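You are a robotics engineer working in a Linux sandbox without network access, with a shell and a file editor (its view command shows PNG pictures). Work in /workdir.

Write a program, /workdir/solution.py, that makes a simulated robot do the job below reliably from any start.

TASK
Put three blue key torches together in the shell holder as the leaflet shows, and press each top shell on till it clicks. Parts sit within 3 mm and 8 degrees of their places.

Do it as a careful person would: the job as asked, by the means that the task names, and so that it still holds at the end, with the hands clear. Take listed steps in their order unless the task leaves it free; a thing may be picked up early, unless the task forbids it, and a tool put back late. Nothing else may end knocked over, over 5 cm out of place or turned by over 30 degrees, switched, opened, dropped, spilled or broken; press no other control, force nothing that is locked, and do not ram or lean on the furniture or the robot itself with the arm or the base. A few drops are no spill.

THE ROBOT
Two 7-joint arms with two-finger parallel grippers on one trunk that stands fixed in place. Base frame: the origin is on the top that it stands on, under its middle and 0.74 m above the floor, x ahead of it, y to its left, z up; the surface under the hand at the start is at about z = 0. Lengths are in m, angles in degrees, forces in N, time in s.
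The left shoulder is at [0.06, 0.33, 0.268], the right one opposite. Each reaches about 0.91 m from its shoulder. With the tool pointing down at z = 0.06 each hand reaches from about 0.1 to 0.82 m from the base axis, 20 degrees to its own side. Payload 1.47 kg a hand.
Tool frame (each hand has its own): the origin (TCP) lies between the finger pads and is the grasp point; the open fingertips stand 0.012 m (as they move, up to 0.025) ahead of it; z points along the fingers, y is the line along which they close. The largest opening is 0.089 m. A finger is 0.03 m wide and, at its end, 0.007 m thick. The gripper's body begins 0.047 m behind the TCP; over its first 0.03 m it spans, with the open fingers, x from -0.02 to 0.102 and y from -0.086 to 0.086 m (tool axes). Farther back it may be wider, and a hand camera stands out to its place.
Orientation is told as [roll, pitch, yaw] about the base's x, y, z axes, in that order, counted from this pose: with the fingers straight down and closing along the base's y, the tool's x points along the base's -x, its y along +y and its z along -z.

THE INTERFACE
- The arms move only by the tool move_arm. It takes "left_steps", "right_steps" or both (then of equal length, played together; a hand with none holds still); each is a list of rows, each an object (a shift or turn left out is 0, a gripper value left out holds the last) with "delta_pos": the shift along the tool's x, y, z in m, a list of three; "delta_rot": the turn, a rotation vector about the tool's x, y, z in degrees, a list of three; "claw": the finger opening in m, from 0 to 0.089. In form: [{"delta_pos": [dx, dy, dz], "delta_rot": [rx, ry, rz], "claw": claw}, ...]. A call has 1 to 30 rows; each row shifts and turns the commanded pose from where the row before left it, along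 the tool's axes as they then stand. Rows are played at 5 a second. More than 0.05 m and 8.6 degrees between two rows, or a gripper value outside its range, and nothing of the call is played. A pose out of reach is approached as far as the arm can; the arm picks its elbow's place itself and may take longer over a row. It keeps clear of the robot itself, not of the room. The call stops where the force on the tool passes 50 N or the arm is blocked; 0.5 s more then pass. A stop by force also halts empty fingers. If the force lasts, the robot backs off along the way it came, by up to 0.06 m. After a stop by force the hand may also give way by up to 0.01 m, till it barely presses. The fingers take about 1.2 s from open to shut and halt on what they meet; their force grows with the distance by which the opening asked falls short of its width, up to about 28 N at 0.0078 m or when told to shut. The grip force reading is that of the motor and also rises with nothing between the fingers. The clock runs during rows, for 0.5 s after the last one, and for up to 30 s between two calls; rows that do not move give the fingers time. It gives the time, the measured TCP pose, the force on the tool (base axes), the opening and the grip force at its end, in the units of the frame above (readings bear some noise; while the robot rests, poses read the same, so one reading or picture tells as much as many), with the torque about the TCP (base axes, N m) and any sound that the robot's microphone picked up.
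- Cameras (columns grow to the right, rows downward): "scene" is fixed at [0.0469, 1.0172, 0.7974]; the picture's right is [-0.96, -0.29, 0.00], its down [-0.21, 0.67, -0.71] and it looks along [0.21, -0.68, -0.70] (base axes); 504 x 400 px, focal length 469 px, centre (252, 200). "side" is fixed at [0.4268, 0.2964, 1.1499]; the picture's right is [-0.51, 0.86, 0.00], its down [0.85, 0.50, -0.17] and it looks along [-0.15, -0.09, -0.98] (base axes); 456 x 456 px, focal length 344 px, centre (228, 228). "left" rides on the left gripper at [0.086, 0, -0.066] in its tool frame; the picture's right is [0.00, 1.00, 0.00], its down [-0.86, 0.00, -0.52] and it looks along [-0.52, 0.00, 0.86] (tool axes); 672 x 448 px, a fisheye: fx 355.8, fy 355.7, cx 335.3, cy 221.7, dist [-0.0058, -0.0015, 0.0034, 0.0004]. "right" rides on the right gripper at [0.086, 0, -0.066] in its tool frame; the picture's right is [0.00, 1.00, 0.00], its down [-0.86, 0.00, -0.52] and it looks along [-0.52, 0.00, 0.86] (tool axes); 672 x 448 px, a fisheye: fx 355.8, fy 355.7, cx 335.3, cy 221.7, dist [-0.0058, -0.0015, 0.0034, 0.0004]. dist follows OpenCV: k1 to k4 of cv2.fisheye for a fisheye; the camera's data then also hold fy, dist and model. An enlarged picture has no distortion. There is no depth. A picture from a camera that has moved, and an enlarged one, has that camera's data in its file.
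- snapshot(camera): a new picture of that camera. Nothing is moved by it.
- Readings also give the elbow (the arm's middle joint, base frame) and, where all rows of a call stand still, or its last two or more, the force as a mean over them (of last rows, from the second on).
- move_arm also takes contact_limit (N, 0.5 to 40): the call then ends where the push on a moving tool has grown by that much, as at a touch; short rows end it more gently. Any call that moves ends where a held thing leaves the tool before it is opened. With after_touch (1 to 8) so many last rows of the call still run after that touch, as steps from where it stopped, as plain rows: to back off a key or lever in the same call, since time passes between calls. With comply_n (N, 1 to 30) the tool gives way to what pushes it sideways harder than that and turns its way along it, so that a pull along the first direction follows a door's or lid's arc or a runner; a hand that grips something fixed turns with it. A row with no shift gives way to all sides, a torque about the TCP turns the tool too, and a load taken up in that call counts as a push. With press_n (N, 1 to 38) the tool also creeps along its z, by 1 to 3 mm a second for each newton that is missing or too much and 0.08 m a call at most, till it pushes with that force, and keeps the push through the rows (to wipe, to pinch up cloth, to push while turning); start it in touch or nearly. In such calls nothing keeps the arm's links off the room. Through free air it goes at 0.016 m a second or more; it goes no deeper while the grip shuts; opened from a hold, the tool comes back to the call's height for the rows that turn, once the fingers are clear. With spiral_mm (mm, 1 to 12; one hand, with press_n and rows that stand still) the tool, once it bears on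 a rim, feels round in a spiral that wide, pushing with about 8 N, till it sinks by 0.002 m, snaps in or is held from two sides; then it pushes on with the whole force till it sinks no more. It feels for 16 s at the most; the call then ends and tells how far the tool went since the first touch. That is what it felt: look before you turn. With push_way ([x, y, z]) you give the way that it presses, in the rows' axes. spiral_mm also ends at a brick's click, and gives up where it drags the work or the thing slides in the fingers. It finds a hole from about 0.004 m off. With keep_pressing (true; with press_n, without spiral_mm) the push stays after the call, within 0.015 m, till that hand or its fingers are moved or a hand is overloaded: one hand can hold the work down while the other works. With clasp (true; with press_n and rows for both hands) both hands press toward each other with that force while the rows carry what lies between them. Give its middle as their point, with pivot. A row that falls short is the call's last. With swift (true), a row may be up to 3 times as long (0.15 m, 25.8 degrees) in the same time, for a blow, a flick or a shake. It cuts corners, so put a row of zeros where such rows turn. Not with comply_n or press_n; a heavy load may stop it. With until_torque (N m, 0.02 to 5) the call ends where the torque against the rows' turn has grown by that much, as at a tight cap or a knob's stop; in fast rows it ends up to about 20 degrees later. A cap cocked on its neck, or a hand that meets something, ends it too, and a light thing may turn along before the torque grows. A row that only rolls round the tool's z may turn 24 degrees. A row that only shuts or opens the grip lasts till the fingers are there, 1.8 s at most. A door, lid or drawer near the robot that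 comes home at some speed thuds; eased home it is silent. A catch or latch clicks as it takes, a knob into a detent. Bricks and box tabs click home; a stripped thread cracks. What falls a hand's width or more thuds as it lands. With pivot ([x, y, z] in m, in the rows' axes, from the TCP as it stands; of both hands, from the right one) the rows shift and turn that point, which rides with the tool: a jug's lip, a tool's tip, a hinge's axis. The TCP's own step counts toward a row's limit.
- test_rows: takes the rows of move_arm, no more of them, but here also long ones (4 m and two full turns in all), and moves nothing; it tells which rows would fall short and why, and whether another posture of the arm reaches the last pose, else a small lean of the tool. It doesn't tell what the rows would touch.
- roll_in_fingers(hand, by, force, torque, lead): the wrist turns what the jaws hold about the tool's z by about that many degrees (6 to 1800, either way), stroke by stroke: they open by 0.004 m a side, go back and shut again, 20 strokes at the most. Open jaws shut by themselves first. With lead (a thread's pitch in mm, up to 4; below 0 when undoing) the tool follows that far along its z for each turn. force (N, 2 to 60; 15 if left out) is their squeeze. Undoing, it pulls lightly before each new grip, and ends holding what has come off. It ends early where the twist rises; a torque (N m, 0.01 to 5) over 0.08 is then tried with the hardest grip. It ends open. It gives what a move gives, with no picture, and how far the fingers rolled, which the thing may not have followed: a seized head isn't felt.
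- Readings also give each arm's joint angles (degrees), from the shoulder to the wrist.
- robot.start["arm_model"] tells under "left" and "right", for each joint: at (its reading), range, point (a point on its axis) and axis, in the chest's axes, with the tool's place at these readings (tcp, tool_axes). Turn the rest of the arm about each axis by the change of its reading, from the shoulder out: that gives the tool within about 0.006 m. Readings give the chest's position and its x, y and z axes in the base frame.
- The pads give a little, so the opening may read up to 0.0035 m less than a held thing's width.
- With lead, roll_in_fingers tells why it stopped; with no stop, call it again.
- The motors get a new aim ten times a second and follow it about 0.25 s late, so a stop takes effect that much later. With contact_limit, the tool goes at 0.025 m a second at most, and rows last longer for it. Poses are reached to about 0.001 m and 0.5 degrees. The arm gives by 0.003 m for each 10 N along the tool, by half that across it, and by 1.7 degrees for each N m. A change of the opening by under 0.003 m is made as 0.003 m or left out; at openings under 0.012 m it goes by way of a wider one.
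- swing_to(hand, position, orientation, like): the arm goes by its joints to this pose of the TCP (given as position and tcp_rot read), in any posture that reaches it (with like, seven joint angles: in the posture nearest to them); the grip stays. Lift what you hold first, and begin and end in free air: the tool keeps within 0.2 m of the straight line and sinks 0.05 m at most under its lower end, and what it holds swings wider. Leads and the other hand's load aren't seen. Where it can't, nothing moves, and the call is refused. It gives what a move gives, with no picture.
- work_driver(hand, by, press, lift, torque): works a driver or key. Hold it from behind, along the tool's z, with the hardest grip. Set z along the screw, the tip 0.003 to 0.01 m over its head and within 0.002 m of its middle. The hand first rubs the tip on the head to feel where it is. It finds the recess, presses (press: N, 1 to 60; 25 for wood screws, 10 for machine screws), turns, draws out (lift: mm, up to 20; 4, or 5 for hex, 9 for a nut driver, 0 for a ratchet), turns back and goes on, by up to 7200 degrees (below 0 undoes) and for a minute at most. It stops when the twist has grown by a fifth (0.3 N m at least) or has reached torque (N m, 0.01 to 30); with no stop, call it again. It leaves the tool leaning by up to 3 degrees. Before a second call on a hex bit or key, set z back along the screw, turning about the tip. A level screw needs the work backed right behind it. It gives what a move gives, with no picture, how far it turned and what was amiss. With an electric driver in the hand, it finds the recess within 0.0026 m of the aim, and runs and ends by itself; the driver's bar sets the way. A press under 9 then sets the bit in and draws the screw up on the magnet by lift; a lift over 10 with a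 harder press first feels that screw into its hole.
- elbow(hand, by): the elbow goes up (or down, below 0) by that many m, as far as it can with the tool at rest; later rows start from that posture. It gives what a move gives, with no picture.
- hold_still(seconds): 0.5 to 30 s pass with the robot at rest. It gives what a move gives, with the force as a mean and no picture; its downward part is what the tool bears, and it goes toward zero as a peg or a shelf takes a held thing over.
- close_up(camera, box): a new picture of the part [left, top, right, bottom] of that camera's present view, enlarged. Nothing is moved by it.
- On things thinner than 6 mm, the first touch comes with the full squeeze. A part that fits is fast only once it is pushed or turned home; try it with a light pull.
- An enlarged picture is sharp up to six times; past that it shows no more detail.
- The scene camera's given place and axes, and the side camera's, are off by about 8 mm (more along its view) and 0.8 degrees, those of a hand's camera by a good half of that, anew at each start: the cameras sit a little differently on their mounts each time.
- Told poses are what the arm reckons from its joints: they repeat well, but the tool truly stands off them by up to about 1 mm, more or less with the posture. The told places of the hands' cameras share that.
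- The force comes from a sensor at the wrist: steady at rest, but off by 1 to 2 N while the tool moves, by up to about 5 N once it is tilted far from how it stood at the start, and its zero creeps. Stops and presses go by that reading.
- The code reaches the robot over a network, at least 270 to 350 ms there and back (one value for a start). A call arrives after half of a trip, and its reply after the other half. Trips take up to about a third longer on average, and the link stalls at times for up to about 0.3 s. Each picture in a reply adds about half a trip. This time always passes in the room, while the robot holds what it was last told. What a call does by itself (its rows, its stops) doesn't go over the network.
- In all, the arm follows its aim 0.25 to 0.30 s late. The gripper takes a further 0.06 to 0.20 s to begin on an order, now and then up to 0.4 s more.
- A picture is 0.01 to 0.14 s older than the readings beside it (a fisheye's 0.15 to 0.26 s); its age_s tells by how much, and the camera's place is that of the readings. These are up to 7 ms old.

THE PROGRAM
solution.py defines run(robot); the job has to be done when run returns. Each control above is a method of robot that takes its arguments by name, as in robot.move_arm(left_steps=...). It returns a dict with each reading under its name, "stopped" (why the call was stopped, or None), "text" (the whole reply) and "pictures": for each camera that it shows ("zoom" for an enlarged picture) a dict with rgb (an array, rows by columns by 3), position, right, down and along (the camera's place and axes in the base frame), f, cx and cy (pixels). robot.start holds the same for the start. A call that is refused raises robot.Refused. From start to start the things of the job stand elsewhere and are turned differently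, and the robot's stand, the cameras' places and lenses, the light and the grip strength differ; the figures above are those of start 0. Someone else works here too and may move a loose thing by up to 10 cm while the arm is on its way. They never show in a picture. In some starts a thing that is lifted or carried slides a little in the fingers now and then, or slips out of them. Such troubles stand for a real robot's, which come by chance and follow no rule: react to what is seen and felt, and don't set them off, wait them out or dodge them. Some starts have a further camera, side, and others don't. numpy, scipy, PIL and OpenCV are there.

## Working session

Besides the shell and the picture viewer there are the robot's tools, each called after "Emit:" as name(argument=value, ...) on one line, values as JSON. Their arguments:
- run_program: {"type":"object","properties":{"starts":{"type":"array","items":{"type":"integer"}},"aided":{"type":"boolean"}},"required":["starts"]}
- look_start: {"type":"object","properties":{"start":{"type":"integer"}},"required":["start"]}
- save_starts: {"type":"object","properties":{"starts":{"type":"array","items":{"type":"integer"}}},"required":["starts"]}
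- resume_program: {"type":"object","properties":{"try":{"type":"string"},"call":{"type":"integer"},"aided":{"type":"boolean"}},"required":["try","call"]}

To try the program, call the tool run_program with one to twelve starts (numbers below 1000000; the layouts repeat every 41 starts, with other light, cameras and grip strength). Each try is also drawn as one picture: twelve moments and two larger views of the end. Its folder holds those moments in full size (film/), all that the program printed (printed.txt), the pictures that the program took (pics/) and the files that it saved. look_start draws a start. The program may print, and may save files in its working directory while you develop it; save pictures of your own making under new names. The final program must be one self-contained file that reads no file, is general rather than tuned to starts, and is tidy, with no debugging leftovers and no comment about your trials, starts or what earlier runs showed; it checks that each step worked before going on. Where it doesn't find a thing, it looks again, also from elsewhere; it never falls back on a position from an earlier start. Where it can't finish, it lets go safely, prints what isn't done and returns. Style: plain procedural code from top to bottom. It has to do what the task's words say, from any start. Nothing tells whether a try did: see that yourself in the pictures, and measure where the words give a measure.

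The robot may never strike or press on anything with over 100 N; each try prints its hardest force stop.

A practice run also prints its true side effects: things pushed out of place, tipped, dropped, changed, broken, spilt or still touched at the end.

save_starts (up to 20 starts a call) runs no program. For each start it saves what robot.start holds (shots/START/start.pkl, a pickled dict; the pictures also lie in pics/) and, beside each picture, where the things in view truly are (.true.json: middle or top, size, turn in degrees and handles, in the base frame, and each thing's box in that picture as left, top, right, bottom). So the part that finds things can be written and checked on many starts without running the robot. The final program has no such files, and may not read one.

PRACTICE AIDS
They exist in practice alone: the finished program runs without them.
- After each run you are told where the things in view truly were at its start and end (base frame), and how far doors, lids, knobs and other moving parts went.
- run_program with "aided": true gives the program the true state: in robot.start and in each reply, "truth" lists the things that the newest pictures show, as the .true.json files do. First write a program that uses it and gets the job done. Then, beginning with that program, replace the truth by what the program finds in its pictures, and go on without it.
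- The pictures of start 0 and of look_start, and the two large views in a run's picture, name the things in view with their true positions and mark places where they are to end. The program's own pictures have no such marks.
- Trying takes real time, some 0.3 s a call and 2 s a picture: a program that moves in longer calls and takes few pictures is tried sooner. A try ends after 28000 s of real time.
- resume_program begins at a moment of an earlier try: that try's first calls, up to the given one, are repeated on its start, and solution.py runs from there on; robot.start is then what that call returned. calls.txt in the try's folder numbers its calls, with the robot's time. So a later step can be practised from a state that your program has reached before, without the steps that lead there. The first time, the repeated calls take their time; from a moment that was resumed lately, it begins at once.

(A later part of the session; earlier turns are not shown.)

```bash
cd /workdir; cat src/10_mesh.py src/15_models.py src/20_fit.py
```

```text
# ------------------------------------------------------------------ meshes


def loft(rings, closed=True, caps=False):
    """A surface through rows of points, as vertices, triangles and wires."""
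    rings = np.asarray(rings, float)
    index = np.arange(rings.size // 3).reshape(rings.shape[:2])
    a = index if closed else index[:, :-1]
    b = np.roll(index, -1, 1)[:, :a.shape[1]]
    faces = [np.stack([a[:-1], b[:-1], b[1:]], -1), np.stack([a[:-1], b[1:], a[1:]], -1)]
    if caps:
        faces += [np.stack([np.full(len(r) - 2, r[0]), r[1:-1], r[2:]], -1) for r in index[[0, -1]]]
    return rings.reshape(-1, 3), np.vstack([f.reshape(-1, 3) for f in faces]), np.zeros((0, 2), int)


def wire(line, z, closed=True):
    """A level line that shows as an edge and hides nothing."""
    a = np.arange(len(line) - (not closed))
    return np.c_[line, np.full(len(line), z)], np.zeros((0, 3), int), np.c_[a, (a + 1) % len(line)]


def moved(pose, piece):
    return (apply(pose, piece[0]),) + piece[1:]


def rectangle(x0, x1, y0, y1):
    return np.array([(x0, y0), (x1, y0), (x1, y1), (x0, y1)], float)


def circle(radius, count=24):
    angles = np.arange(count) * 2 * np.pi / count
    return radius * np.c_[np.cos(angles), np.sin(angles)]


def rounded(x0, x1, y0, y1, radius):
    """The outline at this distance round a rectangle."""
    angles = np.radians(np.arange(16) // 4 * 90 + np.arange(16) % 4 * 30)
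    return np.repeat(rectangle(x1, x0, y1, y0), 4, 0) + radius * np.c_[np.cos(angles), np.sin(angles)]


def prism(line, z0, z1):
    return loft([wire(line, z)[0] for z in (z0, z1)], caps=True)


def box(x0, x1, y0, y1, z0, z1):
    return prism(rectangle(x0, x1, y0, y1), z0, z1)


def lathe(profile, count=24, caps=True):
    """A body round the z axis, from (z, radius) pairs."""
    return loft([wire(circle(r, count), z)[0] for z, r in profile], caps=caps)


def mesh(pieces):
    """Join pieces, and list each edge with the two vertices that face it."""
    starts = np.cumsum([0] + [len(p[0]) for p in pieces])
    points = np.vstack([p[0] for p in pieces])
    faces = np.vstack([p[1] + s for p, s in zip(pieces, starts)])
    facing = {tuple(w + s): [] for p, s in zip(pieces, starts) for w in p[2]}
    for face in faces:
        for k in range(3):
            facing.setdefault(tuple(sorted(np.delete(face, k))), []).append(face[k])
    edges = np.array(list(facing))
    wings = np.array([w if len(w) == 2 else e for e, w in facing.items()])
    along = points[edges[:, 1]] - points[edges[:, 0]]
    n0, n1 = (np.cross(along, points[w] - points[edges[:, 0]]) for w in wings.T)
    sharp = -(n0 * n1).sum(1) <= np.cos(np.radians(50)) * norm(n0) * norm(n1)
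    return dict(points=points, faces=faces, edges=edges, wings=wings, sharp=sharp)


def middle_of(model):
    return (model['points'].min(0) + model['points'].max(0)) / 2


def size_of(model):
    return norm(model['points'] - middle_of(model)).max()


# ------------------------------------------------------------------ the parts, as measured in close pictures

RIM = 16.0
PLATE = 8.0
NEST_PITCH = 80.0
ON_TRAY = 12.7

# Sections of a shell: x, its two sides at the rim and its depth, before its side and back are cut flat.
SECTIONS = np.array([
    (-43.8, -1.0, 4.3, 2.6), (-43.4, -3.6, 6.8, 3.8), (-42.7, -6.2, 9.65, 5.65), (-41.5, -9.0, 12.4, 7.7),
    (-39.5, -12.1, 15.45, 9.9), (-37, -14.65, 18.05, 11.9), (-34, -16.95, 20.3, 13.6), (-31, -18.7, 21.95, 14.75),
    (-28, -20.0, 23.2, 15.65), (-24, -21.2, 24.4, 16.45), (-19, -21.9, 25.2, 17.15), (-13, -22.2, 25.5, 17.45),
    (-7, -21.9, 25.25, 17.3), (-2, -21.15, 24.5, 16.7), (2, -20.1, 23.4, 15.8), (5, -18.8, 22.15, 15.0),
    (8, -17.15, 20.45, 13.9), (11, -15.0, 18.2, 13.2), (13, -14.05, 16.2, 13.5), (15, -14.1, 14.3, 13.65),
    (18, -14.6, 14.6, 14.4), (22, -15.5, 15.5, 15.3), (26, -16.3, 16.3, 16.1), (43.5, -16.35, 16.35, 16.15),
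    (44.2, -15.75, 15.75, 15.8)])
FLAT_SIDE = -18.9
OUTLINE = np.vstack([SECTIONS[::-1, [0, 2]], SECTIONS[:, [0, 1]]])
OUTLINE[:, 1] = 0.55 * np.logaddexp(OUTLINE[:, 1] / 0.55, FLAT_SIDE / 0.55)
HOLE = circle(1) * [13.83, 4.18] + [-15.0, 14.0] - np.outer(2 * circle(1)[:, 0] ** 2 - 1, [0, 0.56])
NOTCH = shift(7.4, 15.26, 12.0) @ turn(z=-38.5)
ALONG_X = turn(y=90)


def inset(line, by):
    along = np.gradient(line, axis=0)
    return line + by * along[:, ::-1] * [-1, 1] / norm(along)[:, None]


def dome(sense):
    """A shell's outside; sense is 1 for the top shell and -1 for the bottom one."""
    x, low, high, depth = SECTIONS.T[:, :, None]
    power = np.interp(x, [8, 18], [0.9, 0.99])
    across, up = circle(1, 32)[:17].T
    y = (high + low + (high - low) * np.sign(across) * np.abs(across) ** power) / 2
    y = 0.55 * np.logaddexp(y / 0.55, FLAT_SIDE / 0.55)
    z = -0.55 * np.logaddexp(-depth * np.abs(up) ** power / 0.55, -16.15 / 0.55)
    return loft(np.stack([x + 0 * y, y, RIM + sense * z], -1), closed=False)


def lip(x, sense):
    return moved(shift(z=RIM) @ ALONG_X, wire(circle(12.42)[:13, ::-1] * [-sense, 1], x, False))


def bottom_shell():
    inner, collar = inset(OUTLINE, 1.57), inset(HOLE, -1.57)
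    inner[[1, -2], 0] = 42.6
    pieces = [dome(-1), lip(44.2, -1), lip(42.65, -1)]
    pieces += [wire(part, RIM, False) for part in (inner[1:6], inner[9:24], inner[26:-1])]
    pieces += [wire(HOLE, RIM), wire(collar, RIM)]
    pieces += [box(x - 1.55, x + 1.55, y, y + 2, 7, 13.05) for x in (-21.03, -3.11) for y in (-13.64, 2.93)]
    pieces += [box(-28.8, -26.84, -9.0, 0.95, 7, 13.05), box(11.77, 13.6, -4, 4, 7, 13.05),
               box(17.26, 19.33, -4.95, 4.95, 7, 14.1), box(-36.4, -34.6, -3, 6.3, 11.7, 15.6)]
    pieces += [box(19.7, 24.3, y, y + 2.94, 11, 14.1) for y in (-12.8, 9.86)]
    pieces += [moved(NOTCH, box(x, x + 3.45, -3.5, -1.65, 0, 3.5)) for x in (-6.45, 3.0)]
    post = lathe([(12, 2.73), (RIM, 2.73), (RIM, 1.07), (18.4, 1.07), (19.2, 0.5)], 10)
    return mesh(pieces + [moved(shift(x, y), post) for x, y in ((15.92, 9.35), (15.92, -9.35), (-34.43, -7.98))])


def top_shell():
    return mesh([dome(1), lip(44.2, 1)])


def cell_module():
    return mesh([box(-18.4, 10.1, -8.8, 3.46, 0, 17.85), box(-18.9, 19.1, 3.46, 5.09, 0, 17.85),
                 box(11.6, 17.6, 5.09, 7.9, 6, 11.85), wire(rectangle(-15, 6.65, -5, 1.45), 17.85),
                 moved(shift(14.6, 0, 9) @ turn(x=-90), lathe([(7.9, 1.8), (9.15, 1.8)], 10))])


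def reflector():
    profile = [(-11, 8.75), (-10.19, 9.56), (-8.41, 9.56), (-8.41, 5.66), (-5.88, 5.66), (-3, 8.21), (0.5, 10.35),
               (4, 11.98), (7.28, 12.86), (7.28, 13.88), (10.75, 13.88), (10.75, 12.53), (-4.9, 3.0)]
    return mesh([moved(ALONG_X, lathe(profile))])


def button():
    rings = [wire(rounded(-2.77, 2.77, -2.02, 2.02, radius), y)[0]
             for y, radius in ((-0.09, 1.76), (4.24, 1.76), (5.12, 1.52), (5.76, 0.88), (6.0, 0.15))]
    return mesh([box(-2.45, 2.45, -5.9, -2.19, 0, 7.55), box(-6.56, 6.56, -2.19, -0.09, 0, 7.55),
                 moved(shift(z=3.78) @ turn(x=-90), loft(rings, caps=True))])


def swivel_ring():
    loop = [(-1.02, 13.1), (-1.02, 14.6), (-0.7, 14.9), (0.7, 14.9), (1.02, 14.6), (1.02, 13.1), (-1.02, 13.1)]
    barrel = [(3.82, 2.62), (6.86, 4.24), (13.96, 4.24), (14.85, 3.35), (14.85, 1.94), (18.81, 1.94),
              (18.81, 3.35), (19.7, 4.24), (22.07, 4.24), (22.96, 3.35)]
    return mesh([moved(shift(-8.2), lathe(loop, 32, False)), moved(ALONG_X, lathe(barrel, 16))])


def holder(nests):
    """The printed outlines on the plate, whose top is z = 0."""
    lines = inset(OUTLINE, 0.08), inset(HOLE, 0.15)
    return mesh([wire(line + [0, k * NEST_PITCH], 0) for k in nests for line in lines])


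def finger():
    """A pad and its backing; the origin is at the middle of the tip, and y points away from the other finger."""
    return mesh([moved(turn(x=90), prism(rounded(-11.87, 11.87, -35.23, -3.57, 2.85), -2.09, 0.04)),
                 moved(turn(x=90), prism(rounded(-12.76, 12.76, -36.24, -2.69, 2.96), -7.08, -2.09))])


def leaflet():
    """The corners of the leaning card and of its foot; its front edge lies along y."""
    return np.array([(x, y, z) for y in (-212, 212) for x, z in ((0, 0), (150, 265), (190, 0))], float)


# For each kind of part: its mesh and colour, how it lies before it is taken, and its place in the torch.
KINDS = {
    'bottom shell': dict(model=bottom_shell(), colour='blue', lie=shift(), seat=shift()),
    'cell module': dict(model=cell_module(), colour='pale', lie=shift(), seat=shift(-7.7, -2.5, 7.07)),
    'reflector': dict(model=reflector(), colour='pale', lie=shift(z=11.9) @ turn(y=-14), seat=shift(31, 0, RIM)),
    'button': dict(model=button(), colour='pink', lie=shift(), seat=NOTCH @ shift(0, 1.44, 0.1)),
    'swivel ring': dict(model=swivel_ring(), colour='tray', lie=shift(z=3.5) @ turn(y=-6.1),
                        seat=shift(-60.2, 1.65, RIM)),
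    'top shell': dict(model=top_shell(), colour='blue', lie=shift(z=-RIM), seat=shift()),
}
HOLDER = holder((-1, 0, 1))
NEST = holder((0,))
PLATE_CORNERS = wire(rectangle(-99, 62, -129, 129), 0)[0]
# ------------------------------------------------------------------ fitting meshes to pictures

SHARP = (1.2, 0.6, 0.3, 0.15)


def pixels(view, points):
    """Where points of the camera's frame show in the picture."""
    x, y, z = np.moveaxis(points, -1, 0)
    if 'dist' not in view:
        z = np.maximum(z, 1.0)
        return np.stack([view['f'] * x / z, view['f'] * y / z], -1) + view['centre']
    radius = np.hypot(x, y) + 1e-9
    angle = np.arctan2(radius, z)
    scale = view['f'] * angle * np.polyval(np.r_[view['dist'][::-1], 1], np.minimum(angle, 1.3) ** 2) / radius
    return np.stack([x * scale, y * scale], -1) + view['centre']


def cross2(a, b):
    return a[..., 0] * b[..., 1] - a[..., 1] * b[..., 0]


def hidden(points, triangles):
    """Which points lie behind one of the triangles; all in the camera's frame."""
    triangles = triangles[(triangles[..., 2] > 5).all(1)]
    spots = points[:, :2] / points[:, 2:]
    corners = triangles[..., :2] / triangles[..., 2:]
    inside = ((spots[:, None] >= corners.min(1)) & (spots[:, None] <= corners.max(1))).all(2)
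    i, k = np.nonzero(inside)
    arms = corners[k] - spots[i, None]
    shares = cross2(np.roll(arms, -1, 1), np.roll(arms, -2, 1))
    shares /= shares.sum(1, keepdims=True) + 1e-15
    behind = (shares > -1e-6).all(1) & ((shares / triangles[k, :, 2]).sum(1) * (points[i, 2] - 0.6) > 1)
    return np.bincount(i[behind], minlength=len(points)) > 0


def in_picture(view, points):
    """Which points of the camera's frame lie within the picture."""
    spots = pixels(view, points)
    return ((spots > 4) & (spots < view['size'] - 5)).all(-1) & (points[..., 2] > 20)


def share_in_sight(view, points):
    seen = apply(inverse(view['pose']), points)
    seen = seen[in_picture(view, seen)]
    return np.sum(~hidden(seen, view['screens'])) / len(points)


def edge_samples(model, pose, view, count):
    """Points along the model's edges that the camera sees, and the edges' normals in the picture.

    pose is the model's place in the camera's frame.
    """
    points = apply(pose, model['points'])
    spots = pixels(view, points)
    a, b = model['edges'].T
    along = spots[b] - spots[a]
    sides = [cross2(along, spots[w] - spots[a]) for w in model['wings'].T]
    length = np.cumsum(norm(along) * (model['sharp'] | (sides[0] * sides[1] > 0)))
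    at = (np.arange(count) + 0.5) * length[-1] / count
    k = np.searchsorted(length, at)
    share = ((length[k] - at) / norm(along[k]))[:, None]
    seen = points[a[k]] * share + points[b[k]] * (1 - share)
    good = in_picture(view, seen)
    good[good] = ~hidden(seen[good], np.vstack([points[model['faces']], view['screens']]))
    normals = along[k, ::-1] * [1, -1] / norm(along[k])[:, None]
    return apply(inverse(pose), seen[good]), normals[good]


def lookup(image, spots):
    """The image's values at fractional pixels; spots has three or more axes."""
    flat = spots.reshape(spots.shape[0], -1, 2).astype(np.float32)
    values = cv2.remap(image, flat, None, cv2.INTER_LINEAR, borderMode=cv2.BORDER_REPLICATE)
    return values.reshape(spots.shape[:-1] + image.shape[2:])


def edge_strength(view, slope):
    """From 0 to 1, how surely this change of colour per pixel is an edge."""
    return slope ** 2 / (slope ** 2 + view['faint'] ** 2)


def edge_offers(view, spots, normals, reach):
    """The strongest edges along each normal: how many pixels away, and how sure."""
    steps = np.arange(-reach - 2, reach + 3)
    beside = np.arange(-4, 5, 2)[:, None] * (normals[:, None, ::-1] * [1, -1])
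    lines = spots[:, None, None] + steps[:, None, None] * normals[:, None, None] + beside[:, None]
    colours = lookup(view['image'], lines).mean(2)
    slope = norm(colours[:, 2:] - colours[:, :-2]) / 2
    left, middle, right = slope[:, :-2], slope[:, 1:-1], slope[:, 2:]
    peaks = np.where((middle > left) & (middle >= right), middle, 0)
    places = steps[2:-2] + np.clip(0.5 * (left - right) / np.minimum(left + right - 2 * middle, -1e-6), -1, 1)
    best = np.argsort(-peaks, 1)[:, :4]
    return np.take_along_axis(places, best, 1), edge_strength(view, np.take_along_axis(peaks, best, 1))


def fit(model, views, place, values, leeway, spreads=(1.0, 0.4, 0.15), count=900):
    """Change the values till the model's edges lie on the pictures' edges.

    place(values, view) is the model's pose in that camera's frame. leeway is how far each
    value may stray from 0, and spreads how far off the edges may lie in each round.
    Returns the values and the share of the edges that was found.
    """
    values = np.array(values, float)
    found = 0.0
    finest = 0.8 * norm(apply(place(values, views[0]), middle_of(model))) / views[0]['f']
    for spread in np.maximum(spreads, finest):
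        sets = []
        for view in views:
            pose = place(values, view)
            points, normals = edge_samples(model, pose, view, count)
            if len(points) < 20:
                continue
            seen = apply(pose, points)
            grain = np.median(seen[:, 2]) / view['f']
            spots = pixels(view, seen)
            places, sure = edge_offers(view, spots, normals, int(2.5 * spread / grain) + 2)
            sets.append((view, points, normals * grain, spots, places * grain, sure))
        if not sets:
            return values, 0.0
        places, sure = (np.vstack([s[k] for s in sets]) for k in (4, 5))

        def offsets(v):
            return np.concatenate([((pixels(view, apply(place(v, view), points)) - spots) * normals).sum(1)
                                   for view, points, normals, spots, _, _ in sets])

        start = values.copy()
        base = offsets(start)
        slopes = np.stack([(offsets(start + d) - base) / 0.01 for d in 0.01 * np.eye(len(start))], 1)
        for width in np.geomspace(spread, max(0.45 * spread, 0.1), 12):
            misses = places - (slopes @ (values - start))[:, None]
            votes = sure * np.exp(-0.5 * (misses / width) ** 2)
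            found = votes.max(1).mean()
            votes /= votes.sum(1, keepdims=True) + 0.25
            trust = 60 * len(sets) / len(votes) / (0.03 + 0.5 * width) ** 2
            normal = trust * (slopes.T * votes.sum(1)) @ slopes + np.diag(1 / np.square(leeway))
            values += np.linalg.solve(normal, trust * slopes.T @ (votes * misses).sum(1) - values / np.square(leeway))
    return values, found


def refine(model, views, pose, leeway, spreads=(1.0, 0.4, 0.15), axes=None, count=900):
    """The pose near this one that fits best, and the share of the edges found.

    leeway is along and about the axes, which are level and follow the model's x unless given.
    """
    frame = turn(z=yaw_of(pose)) if axes is None else axes.copy()
    frame[:3, 3] = apply(pose, middle_of(model))
    rest = inverse(frame) @ pose
    values, found = fit(model, views, lambda v, view: inverse(view['pose']) @ frame @ pose_from(v) @ rest,
                        np.zeros(6), np.array(leeway, float), spreads, count)
    return frame @ pose_from(values) @ rest, found


def best_fit(model, views, guesses, leeway, axes=None):
    """The best of the fits that begin at these guesses."""
    rough = [refine(model, views, guess, leeway, (2.0, 1.0, 0.5), axes, 250) for guess in guesses]
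    rough = sorted(rough, key=lambda result: -result[1])[:3]
    return max((refine(model, views, pose, leeway, SHARP, axes) for pose, _ in rough), key=lambda result: result[1])


def overhead(view, middle, half, grain):
    """The same picture as a camera at its place would take it straight down.

    It shows a square round the middle, with grain mm to a pixel at the middle's height.
    """
    place = view['pose'][:3, 3]
    steps = np.arange(-half, half + grain / 2, grain)
    ground = middle + np.stack(np.broadcast_arrays(steps, -steps[:, None], 0.0), -1)
    seen = apply(inverse(view['pose']), ground)
    spots = pixels(view, seen)
    coarser = grain * view['f'] / norm(middle - place)
    image = cv2.GaussianBlur(view['image'], (0, 0), max(0.5 * coarser - 0.4, 0.01))
    free = np.ones(image.shape[:2], np.uint8)
    for triangle in view['screens']:
        cv2.fillConvexPoly(free, np.rint(pixels(view, triangle)).astype(np.int32), 0)
    shown = in_picture(view, seen) & (lookup(free, spots) > 0)
    pose = shift(*place) @ turn(x=180)
    return dict(f=(place[2] - middle[2]) / grain, centre=((place - ground[0, 0]) * [1, -1, 0])[:2] / grain,
                image=lookup(image, spots), faint=view['faint'] + 3, pose=pose, ground=ground, shown=shown,
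                size=np.array(shown.shape), screens=apply(inverse(pose) @ view['pose'], view['screens']))


def search(model, view, guess, reach, swing, count=3):
    """The poses that match best among those within reach mm and swing degrees of the guess."""
    middle, size = apply(guess, middle_of(model)), size_of(model)
    grain = max(0.25 + size / 60, 0.8 * norm(middle - view['pose'][:3, 3]) / view['f'])
    span = int(reach / grain) + 1
    top = overhead(view, middle, 1.4 * size + reach + 4 * grain, grain)
    slopes = np.stack([cv2.Sobel(top['image'], cv2.CV_32F, *d) / 8 for d in ((1, 0), (0, 1))], -1)
    whole = norm(norm(slopes)) + 1e-6
    maps = []
    for normal in circle(1, 24)[:12]:
        slope = norm(slopes @ normal)
        match = edge_strength(top, slope) * (slope / whole) ** 6 * top['shown']
        maps.append(np.pad(cv2.GaussianBlur(match, (0, 0), 0.8), span))
    windows = np.lib.stride_tricks.sliding_window_view(np.array(maps), (2 * span + 1,) * 2, (1, 2))
    turns = int(swing / np.degrees(2 * grain / size))
    poses = [shift(*middle) @ turn(z=yaw) @ shift(*-middle) @ guess
             for yaw in np.linspace(-swing, swing, 2 * turns + 3)]
    scores = np.zeros((len(poses),) + windows.shape[3:])
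    for pose, score in zip(poses, scores):
        seen = inverse(top['pose']) @ pose
        points, normals = edge_samples(model, seen, top, 240)
        columns, rows = np.rint(pixels(top, apply(seen, points))).astype(int).T
        bins = np.rint(np.arctan2(normals[:, 1], normals[:, 0]) * 12 / np.pi).astype(int) % 12
        score += windows[bins, rows, columns].sum(0) / (len(bins) + 10)
    peaks = np.flatnonzero(scores == ndimage.maximum_filter(scores, (7, 9, 9), mode='nearest'))
    best = np.unravel_index(peaks[np.argsort(-scores.flat[peaks])[:count]], scores.shape)
    return [shift((column - span) * grain, (span - row) * grain) @ poses[k] for k, row, column in zip(*best)]


def locate(model, view, guess, reach, swing, leeway, count=3):
    """Search, then fit: poses with the share of the edges found, the best first."""
    spreads = np.geomspace(0.4 + size_of(model) / 50, 0.2, 3)
    fits = [refine(model, [view], pose, leeway, spreads) for pose in search(model, view, guess, reach, swing, count)]
    return sorted(fits, key=lambda result: -result[1])
```

```bash
cd /workdir; cat src/50_find.py src/60_grip.py
```

```text
# ------------------------------------------------------------------ finding things

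TABLE_MIDDLE = np.array([340.0, 100.0, 6.0])
ON_MAT = (5, 5, 0.7, 1, 1, 10)
FREE = (8, 8, 8, 2, 2, 3)
AREAS = {'blue': (900, 7000), 'pink': (25, 500), 'pale': (90, 2500), 'tray': (9000, 24000)}
STATIONS = [(300, -10, 20), (300, 45, 15), (300, -55, 20), (480, 35, 35), (480, -40, 35), (290, 100, 12)]


def colours(top):
    """Masks of the mat and of the parts' colours, told by their tint against the mat's."""
    logs = np.log(top['image'] + 8)
    red, blue, light = logs[..., 0] - logs[..., 1], logs[..., 2] - logs[..., 1], logs[..., 1]
    green = top['shown'] & (red < -0.25) & (blue < 0.03)
    if green.any():
        red, blue, light = (values - np.median(values[green]) for values in (red, blue, light))
    lit = top['shown'] & (light > -0.75)
    masks = dict(mat=lit & (np.abs(red) < 0.17) & (np.abs(blue) < 0.06), pink=lit & (red > 0.4) & (blue > 0.12),
                 blue=lit & (blue - 0.25 * red > 0.05) & (red < 0.42))
    masks['pale'] = masks['tray'] = lit & (red > 0.24) & ~masks['blue'] & ~masks['pink']
    return masks


def cover(top, points, grow):
    """The mask of what these points enclose in the picture, grown by some pixels."""
    mask = np.zeros(top['shown'].shape, np.uint8)
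    spots = np.rint(pixels(top, apply(inverse(top['pose']), points))).astype(np.int32)
    cv2.fillConvexPoly(mask, cv2.convexHull(spots), 1)
    return cv2.dilate(mask, np.ones((2 * grow + 1,) * 2, np.uint8)) > 0


def points_of(thing):
    return apply(thing['pose'], KINDS[thing['kind']]['model']['points'])


def blobs(world, view):
    """Patches of the parts' colours that nothing known accounts for."""
    top = overhead(view, np.r_[view['pose'][:2, 3], 8.0], 440, 1.25)
    known = [apply(world['holder'], PLATE_CORNERS), apply(world['leaflet'], leaflet())]
    known += [wire(circle(max(post[2] + 6, 56)) + post[:2], np.tile([0, 200], 12))[0] for post in POSTS]
    known += [points_of(thing) for thing in world['things'] if thing['kind'] != 'swivel ring']
    unknown = ~np.any([cover(top, points, 3) for points in known], 0)
    masks, found = colours(top), []
    for colour, (least, most) in AREAS.items():
        labels, count = ndimage.label(ndimage.binary_closing(masks[colour] & unknown, iterations=2))
        for k, region in enumerate(ndimage.find_objects(labels)):
            patch = top['ground'][region][labels[region] == k + 1]
            if least < len(patch) * 1.25 ** 2 < most and np.ptp(patch, axis=0).max() < 2.2 * np.sqrt(most):
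                found.append(dict(colour=colour, middle=patch.mean(0), points=patch))
    return found


def lying(kind, middle, yaw=0.0):
    """The pose of a part that lies as usual with its middle over this point."""
    pose = turn(z=yaw) @ KINDS[kind]['lie']
    return shift(*middle[:2] - apply(pose, middle_of(KINDS[kind]['model']))[:2]) @ pose


def overlap(a, b):
    """Whether two finds take up the same room."""
    hulls = [cv2.convexHull(points_of(thing)[:, :2].astype(np.float32)) for thing in (a, b)]
    share = cv2.intersectConvexConvex(*hulls)[0] / min(cv2.contourArea(hull) for hull in hulls)
    return share > (0.15 if a['kind'] == b['kind'] else 0.5)


def identify(world, arm, blob):
    """Enlarge a patch and add the parts that it turns out to be."""
    view = close_view(arm, np.vstack([blob['points'] - [0, 0, 8], blob['points'] + [0, 0, 12]]), 12)
    extent = norm(blob['points'] - blob['middle']).max()
    results = []
    for kind, part in KINDS.items():
        if part['colour'] == blob['colour']:
            reach = 8 + abs(extent - size_of(part['model'])) * 0.8
            count = 8 if blob['colour'] == 'tray' else 3
            guess = shift(*blob['middle'][:2], ON_TRAY) if blob['colour'] == 'tray' else lying(kind, blob['middle'])
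            results += [(found, kind, pose) for pose, found in locate(part['model'], view, guess, reach, 180, ON_MAT, count)]
    trace('identify', blob['colour'], blob['middle'][:2], [(k[:4], round(f, 2)) for f, k, p in results])
    for found, kind, pose in sorted(results, key=lambda result: (result[1] == 'top shell') - result[0]):
        thing = dict(kind=kind, pose=pose)
        if (found > 0.42 and share_in_sight(view, points_of(thing)) > 0.85
                and not any(overlap(thing, other) for other in world['things'])):
            world['things'].append(thing)
            trace('  found', kind, six_of(pose), yaw_of(pose), round(found, 2))
            if blob['colour'] != 'tray' or count_of(world, kind) == 3:
                return


def count_of(world, kind):
    return sum(thing['kind'] == kind for thing in world['things'])


def study(world, arm, wanted):
    """Find the parts under the hand's camera, till there are as many as wanted."""
    view = wide_view(arm)
    camera = view['pose'][:3, 3]
    tried = []
    while True:
        missing = {KINDS[kind]['colour'] for kind in wanted if count_of(world, kind) < wanted[kind]}
        fresh = [blob for blob in blobs(world, view) if blob['colour'] in missing
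                 and norm((blob['middle'] - camera)[:2]) < 0.8 * camera[2]
                 and all(norm(blob['middle'] - middle) > 6 for middle in tried)]
        if not fresh:
            return not missing
        blob = min(fresh, key=lambda b: norm(b['middle'] - camera))
        tried.append(blob['middle'])
        identify(world, arm, blob)


def survey(world, wanted):
    """Look over the table from one place after another."""
    for offset in (0, 1):
        for arm in world['arms']:
            for radius, bearing, pitch in STATIONS:
                goal = unpolar(arm, radius + 60 * offset, (bearing + 20 * offset) * arm['side'], HIGH,
                               180 + 50 * offset, 0, pitch)
                if goal[1, 3] * world['arms'][0]['side'] > -480:
                    travel(world, arm, goal, WIDEST)
                    if study(world, arm, wanted):
                        return True
    return False


def find_again(world, arm, thing):
    """A part isn't where it should be: look round that place, then all over the table."""
    world['things'] = [other for other in world['things'] if other is not thing]
    wanted = {thing['kind']: 3}
    for twist in (180, 90, 270):
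        travel(world, arm, lookout(world, arm, thing['pose'][:3, 3] * [1, 1, 0], 280, twist, 31), WIDEST)
        if study(world, arm, wanted):
            return
    survey(world, wanted)


def find_holder(views):
    """The holder's pose and the share of its edges found, in the view that shows it best."""
    results = [(None, 0.0)]
    for view in views:
        top = overhead(view, np.r_[view['pose'][:2, 3], PLATE], 440, 2.5)
        labels, count = ndimage.label(ndimage.binary_fill_holes(colours(top)['blue']))
        for k in np.flatnonzero(np.bincount(labels.ravel())[1:] * 2.5 ** 2 > 14000):
            middle = top['ground'][labels == k + 1].mean(0)
            results += locate(HOLDER, view, shift(*middle), 70, 180, FREE, 2)
    return max(results, key=lambda result: result[1])


def find_leaflet(views):
    """The leaflet stands where no view shows the mat, with mat before it and beside it."""
    tops = [overhead(view, TABLE_MIDDLE, 720, 3.0) for view in views]
    mat = np.any([colours(top)['mat'] for top in tops], 0)
    signs = np.where(mat, -1, np.any([top['shown'] for top in tops], 0)).astype(np.float32)
    offsets = np.stack(np.meshgrid(np.arange(-90, 91) * 3.0, np.arange(90, -91, -1) * 3.0, [0]), -1)[:, :, 0]
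    results = []
    for yaw in np.arange(-24, 25, 1.5):
        x, y, _ = np.moveaxis(apply(turn(z=-yaw), offsets), -1, 0)
        inside = (x > 0) & (x < 60) & (np.abs(y) < 212)
        around = (x > -30) & (x < 60) & (np.abs(y) < 242) & ~inside
        scores = cv2.filter2D(signs, -1, (inside / inside.sum() - around / around.sum()).astype(np.float32))
        x, y, _ = tops[0]['ground'].reshape(-1, 3)[scores.argmax()]
        results.append((scores.max(), shift(x, y) @ turn(z=yaw)))
    return max(results, key=lambda result: result[0])[1]


def settle_camera(world, arm, sights):
    """Place the camera on the hand, and the holder on the table, so that they agree with all sights.

    A sight is the tool's pose (None for the pads), points of a model, and where the camera saw them.
    """
    def misses(values):
        eye, plate = arm['eye'] @ pose_from(values[:6]), world['holder'] @ pose_from(values[6:])
        errors = [values / [80, 80, 80, 10, 10, 10, 200, 200, 200, 5, 5, 50], [(plate[2, 3] - PLATE) / 3]]
        for tool, points, seen in sights:
            if tool is None:
                errors.append(3 * (apply(inverse(eye), points) - seen).mean(0))
            else:
                now = apply(inverse(tool @ eye) @ plate, points)
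                errors.append((now / norm(now)[:, None] - seen / norm(seen)[:, None]).ravel() * 200 / len(seen) ** 0.5)
        return np.concatenate(errors)

    result = least_squares(misses, np.zeros(12))
    trace('calibrated', arm['hand'], result.x, np.sqrt(2 * result.cost / max(len(sights), 1)))
    arm['eye'] = arm['eye'] @ pose_from(result.x[:6])
    world['holder'] = world['holder'] @ pose_from(result.x[6:])


def calibrate(world, arm):
    """Find how the camera truly sits on the hand, from views of the holder from several sides and of the pads."""
    sights, points = [], HOLDER['points'][::8]
    for twist, pitch, nest in ((180, 31, 0), (250, 0, 1), (290, 31, -1), (180, 0, -1), (110, 0, 1), (70, 31, 0)):
        target = apply(world['holder'], [0, nest * NEST_PITCH, 0])
        travel(world, arm, lookout(world, arm, target, 200, twist, pitch), WIDEST)
        view = close_view(arm, apply(world['holder'], HOLDER['points']), 15)
        pose, found = locate(HOLDER, view, world['holder'], 30, 4, FREE, 1)[0]
        trace('sight', arm['hand'], twist, six_of(pose), round(found, 2))
        if found > 0.5:
            sights.append((arm['pose'], points, apply(inverse(view['pose']) @ pose, points)))
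    settle_camera(world, arm, sights)
    set_fingers(arm, 45)
    points = np.vstack([apply(finger_pose(arm['gap'], yaw), finger()['points']) for yaw in (0, 180)])
    view = close_view(arm, apply(arm['pose'], points))
    views = [dict(view, screens=view['screens'][:0], yaw=yaw) for yaw in (0, 180)]
    values, found = fit(finger(), views, lambda v, one: inverse(arm['eye']) @ shift(*v[:3])
                        @ finger_pose(arm['gap'] + v[3], one['yaw']), np.zeros(4), [2, 2, 2, 0.5], (1, 0.5, 0.25, 0.15))
    trace('pads', values, found)
    if found > 0.35:
        sights.append((None, points, apply(inverse(arm['eye']), points + values[:3])))
        settle_camera(world, arm, sights)
    return len(sights) >= 5


def take_stock(robot):
    """Find the holder, the leaflet and the parts."""
    arms = [new_arm(robot, hand) for hand in ('left', 'right')]
    world = dict(arms=arms, things=[], holder=None, leaflet=None)
    for arm in arms:
        move(arm, [at_height(arm['pose'], HIGH + 10)], claw=WIDEST)
    views = []
    for arm in arms:
        for radius, bearing in ((330, -50), (330, -10), (380, 30)):
            travel(world, arm, unpolar(arm, radius, bearing * arm['side'], HIGH, 180, 0, 31))
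            views.append(wide_view(arm))
        world['holder'], found = find_holder(views)
        trace('holder', found)
        if found > 0.45:
            break
    world['leaflet'] = find_leaflet(views)
    trace('holder', six_of(world['holder']), 'leaflet', six_of(world['leaflet']))
    for arm in arms[::-1]:
        calibrate(world, arm)
        for view in views:
            view['pose'] = view['tool'] @ view['arm']['eye']
    world['leaflet'] = find_leaflet(views)
    trace('holder', six_of(world['holder']), 'leaflet', six_of(world['leaflet']))
    survey(world, dict.fromkeys(KINDS, 3))
    world['trays'] = [thing['pose'] @ shift(z=-ON_TRAY) for thing in world['things'] if thing['kind'] == 'swivel ring']
    return world


# ------------------------------------------------------------------ choosing a grip

# Where the fingertips' middle is on a part, the tool's yaws, and the part's width there. With these
# grips the fingers keep clear of the torch as the part is put in; the first yaw gives the better view.
SEAT_GRIPS = {
    'bottom shell': (-13, 3.3, 7, (0, 180), 44.4),
    'cell module': (-6, -1.85, 10.5, (0, 180), 13.9),
    'reflector': (9, 0, -1.3, (0, 180), 27.8),
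    'button': (-14, 0.05, 2.0, (180, 0), 11.9),
    'swivel ring': (-8.2, 0, -4, (0, 180), 29.8),
    'top shell': (-13, 3.3, RIM + 0.3, (0, 180), 44.4),
}
# Grips that only serve to lay a part elsewhere: the point that the pads reach down to, yaw, width and a price.
OTHER_GRIPS = {
    'bottom shell': [(-13, 3.3, 5, 0, 44.4, 0), (33, 0, 5, 0, 32.7, 1)],
    'cell module': [(-4, -1.85, 5, 0, 13.9, 0), (0, 3, 4, 90, 38, 0.5)],
    'reflector': [(9, 0, -6, 0, 27.8, 0), (0, 0, -5, 90, 21.7, 1)],
    'button': [(0, 0.05, 0.8, 0, 11.9, 0), (0, -1.1, 0.8, 90, 13.1, 2)],
    'swivel ring': [(-8.2, 0, -5, 0, 29.8, 0)],
    'top shell': [(-13, 3.3, RIM + 0.3, 0, 44.4, 0), (33, 0, RIM + 0.3, 0, 32.7, 1)],
}


def grip_at(tips, width, price):
    return dict(pose=tips @ DOWN @ shift(z=-tip_ahead(width)), width=width, price=price)


def seat_grips(kind):
    x, y, z, yaws, width = SEAT_GRIPS[kind]
    return [grip_at(shift(x, y, z) @ turn(z=yaw), width, 0.8 * (kind == 'button' and yaw != yaws[0])) for yaw in yaws]


def other_grips(kind):
    """Upright grips, with the middle of the pads or an end of them, and leaning ones, with their lower corner."""
    stances = [(0, 0, 0), (0, 10, 0.7), (0, -10, 0.7)]
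    stances += [(pitch, -11 * np.sign(pitch), abs(pitch) / 20) for pitch in (12, -12, 24, -24, 36, -36, 48, -48)]
    return [grip_at(shift(x, y, z + 4 * (1 - np.cos(np.radians(pitch)))) @ turn(z=yaw + half) @ turn(y=pitch) @ shift(along),
                    width, price + extra)
            for x, y, z, yaw, width, price in OTHER_GRIPS[kind] for half in (0, 180) for pitch, along, extra in stances]


def bodies_on_table(world, but):
    """The corner points of everything that may be in the way of taking this part."""
    bodies = [points_of(thing) for thing in world['things'] if thing is not but and not ('nest' in thing and 'in' in but)]
    bodies += [apply(world['holder'], PLATE_CORNERS)]
    if 'in' not in but:
        bodies += [apply(world['holder'], box(-87, 51, -103, 103, 0, 15)[0])]
    return bodies + [apply(tray, piece[0]) for tray in world['trays']
                     for piece in (box(-31, 77, -29, 29, 0, 4), box(40, 72, -15, 15, 0, 15))]


def posture_price(world, arm, tool, gap):
    """How awkward this pose of the tool is for the arm; infinite where it can't take it."""
    if not (in_reach(arm, tool, 3) and in_reach(arm, raised(tool, 50), 3)):
        return np.inf
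    room = room_left(world, apply(tool, hand_points(gap)))
    failures = sum(max(gap_between(at_height(pose, tool[2, 3]), tool)) < 10 for pose in arm['failed'])
    price = max(0, 20 - room) / 5 + (not in_reach(arm, tool, 12)) + 0.5 * arm['parked'] + 4 * failures
    return np.inf if room < 4 or failures > 1 else price


def ways_to_take(world, thing, grips):
    """The arms, grips and openings with which the part can be taken as it lies, with their prices."""
    fenced = fences(bodies_on_table(world, thing))
    ways = []
    for grip in grips:
        tool = thing['pose'] @ grip['pose']
        sunk = max(0.3 - apply(tool, hand_points(grip['width']))[:, 2].min(), 0)
        body = hand_points(grip['width'])[hand_points(grip['width'])[:, 2] < -20]
        if sunk > 7 or apply(tool, body)[:, 2].min() < 6:
            continue
        for slack in (12, 6):
            gap = grip['width'] + slack
            points = apply(raised(tool, sunk), np.vstack([hand_points(gap), hand_points(grip['width'])]))
            room = clearance(fenced, points[points[:, 2] < 60])
            if room > 1.2:
                price = grip['price'] + (slack < 12) + max(0, 4 - room) / 2
                ways += [dict(grip, arm=arm, gap=gap, price=price + posture_price(world, arm, tool, gap))
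                         for arm in world['arms']]
                break
    return sorted((way for way in ways if way['price'] < np.inf), key=lambda way: way['price'])


def direct_way(world, thing, seat):
    """The best way to take the part so that the same grip serves at its seat, or None."""
    ways = [dict(way, price=way['price'] + posture_price(world, way['arm'], seat @ way['pose'], way['gap']))
            for way in ways_to_take(world, thing, seat_grips(thing['kind']))]
    return min((way for way in ways if way['price'] < np.inf), key=lambda way: way['price'], default=None)


def stop_for(world, thing, way, seat):
    """A free place to lay the part that is held in this way, from where it can go to its seat; or None."""
    kind = thing['kind']
    spots = np.stack(np.meshgrid(np.arange(130, 500, 20.0), np.arange(-300, 700, 20.0), [0]), -1).reshape(-1, 1, 3)
    others = dict(world, things=[other for other in world['things'] if other is not thing])
    fenced = fences(bodies_on_table(others, {}))
    room = np.minimum(clearance(fenced, spots), room_left(world, spots) - 70)
    spots = spots[room > size_of(KINDS[kind]['model']) + 20, 0]
    spots = spots[np.argsort(norm(spots - thing['pose'][:3, 3]) + norm(spots - seat[:3, 3]))]
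    for spot in spots[::3]:
        for yaw in (0, 45, -45, 90, -90, 135, -135, 180):
            laid = dict(kind=kind, pose=lying(kind, spot, yaw_of(seat) + yaw))
            tool = laid['pose'] @ way['pose']
            if (posture_price(world, way['arm'], tool, way['gap']) < 1
                    and clearance(fenced, apply(tool, hand_points(way['gap']))) > 3):
                onward = direct_way(others, laid, seat)
                if onward and onward['price'] < 1.6:
                    return laid['pose']
    return None


def relay_way(world, thing, seat):
    """A way to take the part, with a stop on the table where it can be gripped anew; or None."""
    for way in ways_to_take(world, thing, other_grips(thing['kind']))[:8]:
        stop = stop_for(world, thing, way, seat)
        if stop is not None:
            return dict(way, stop=stop)
    return None
```

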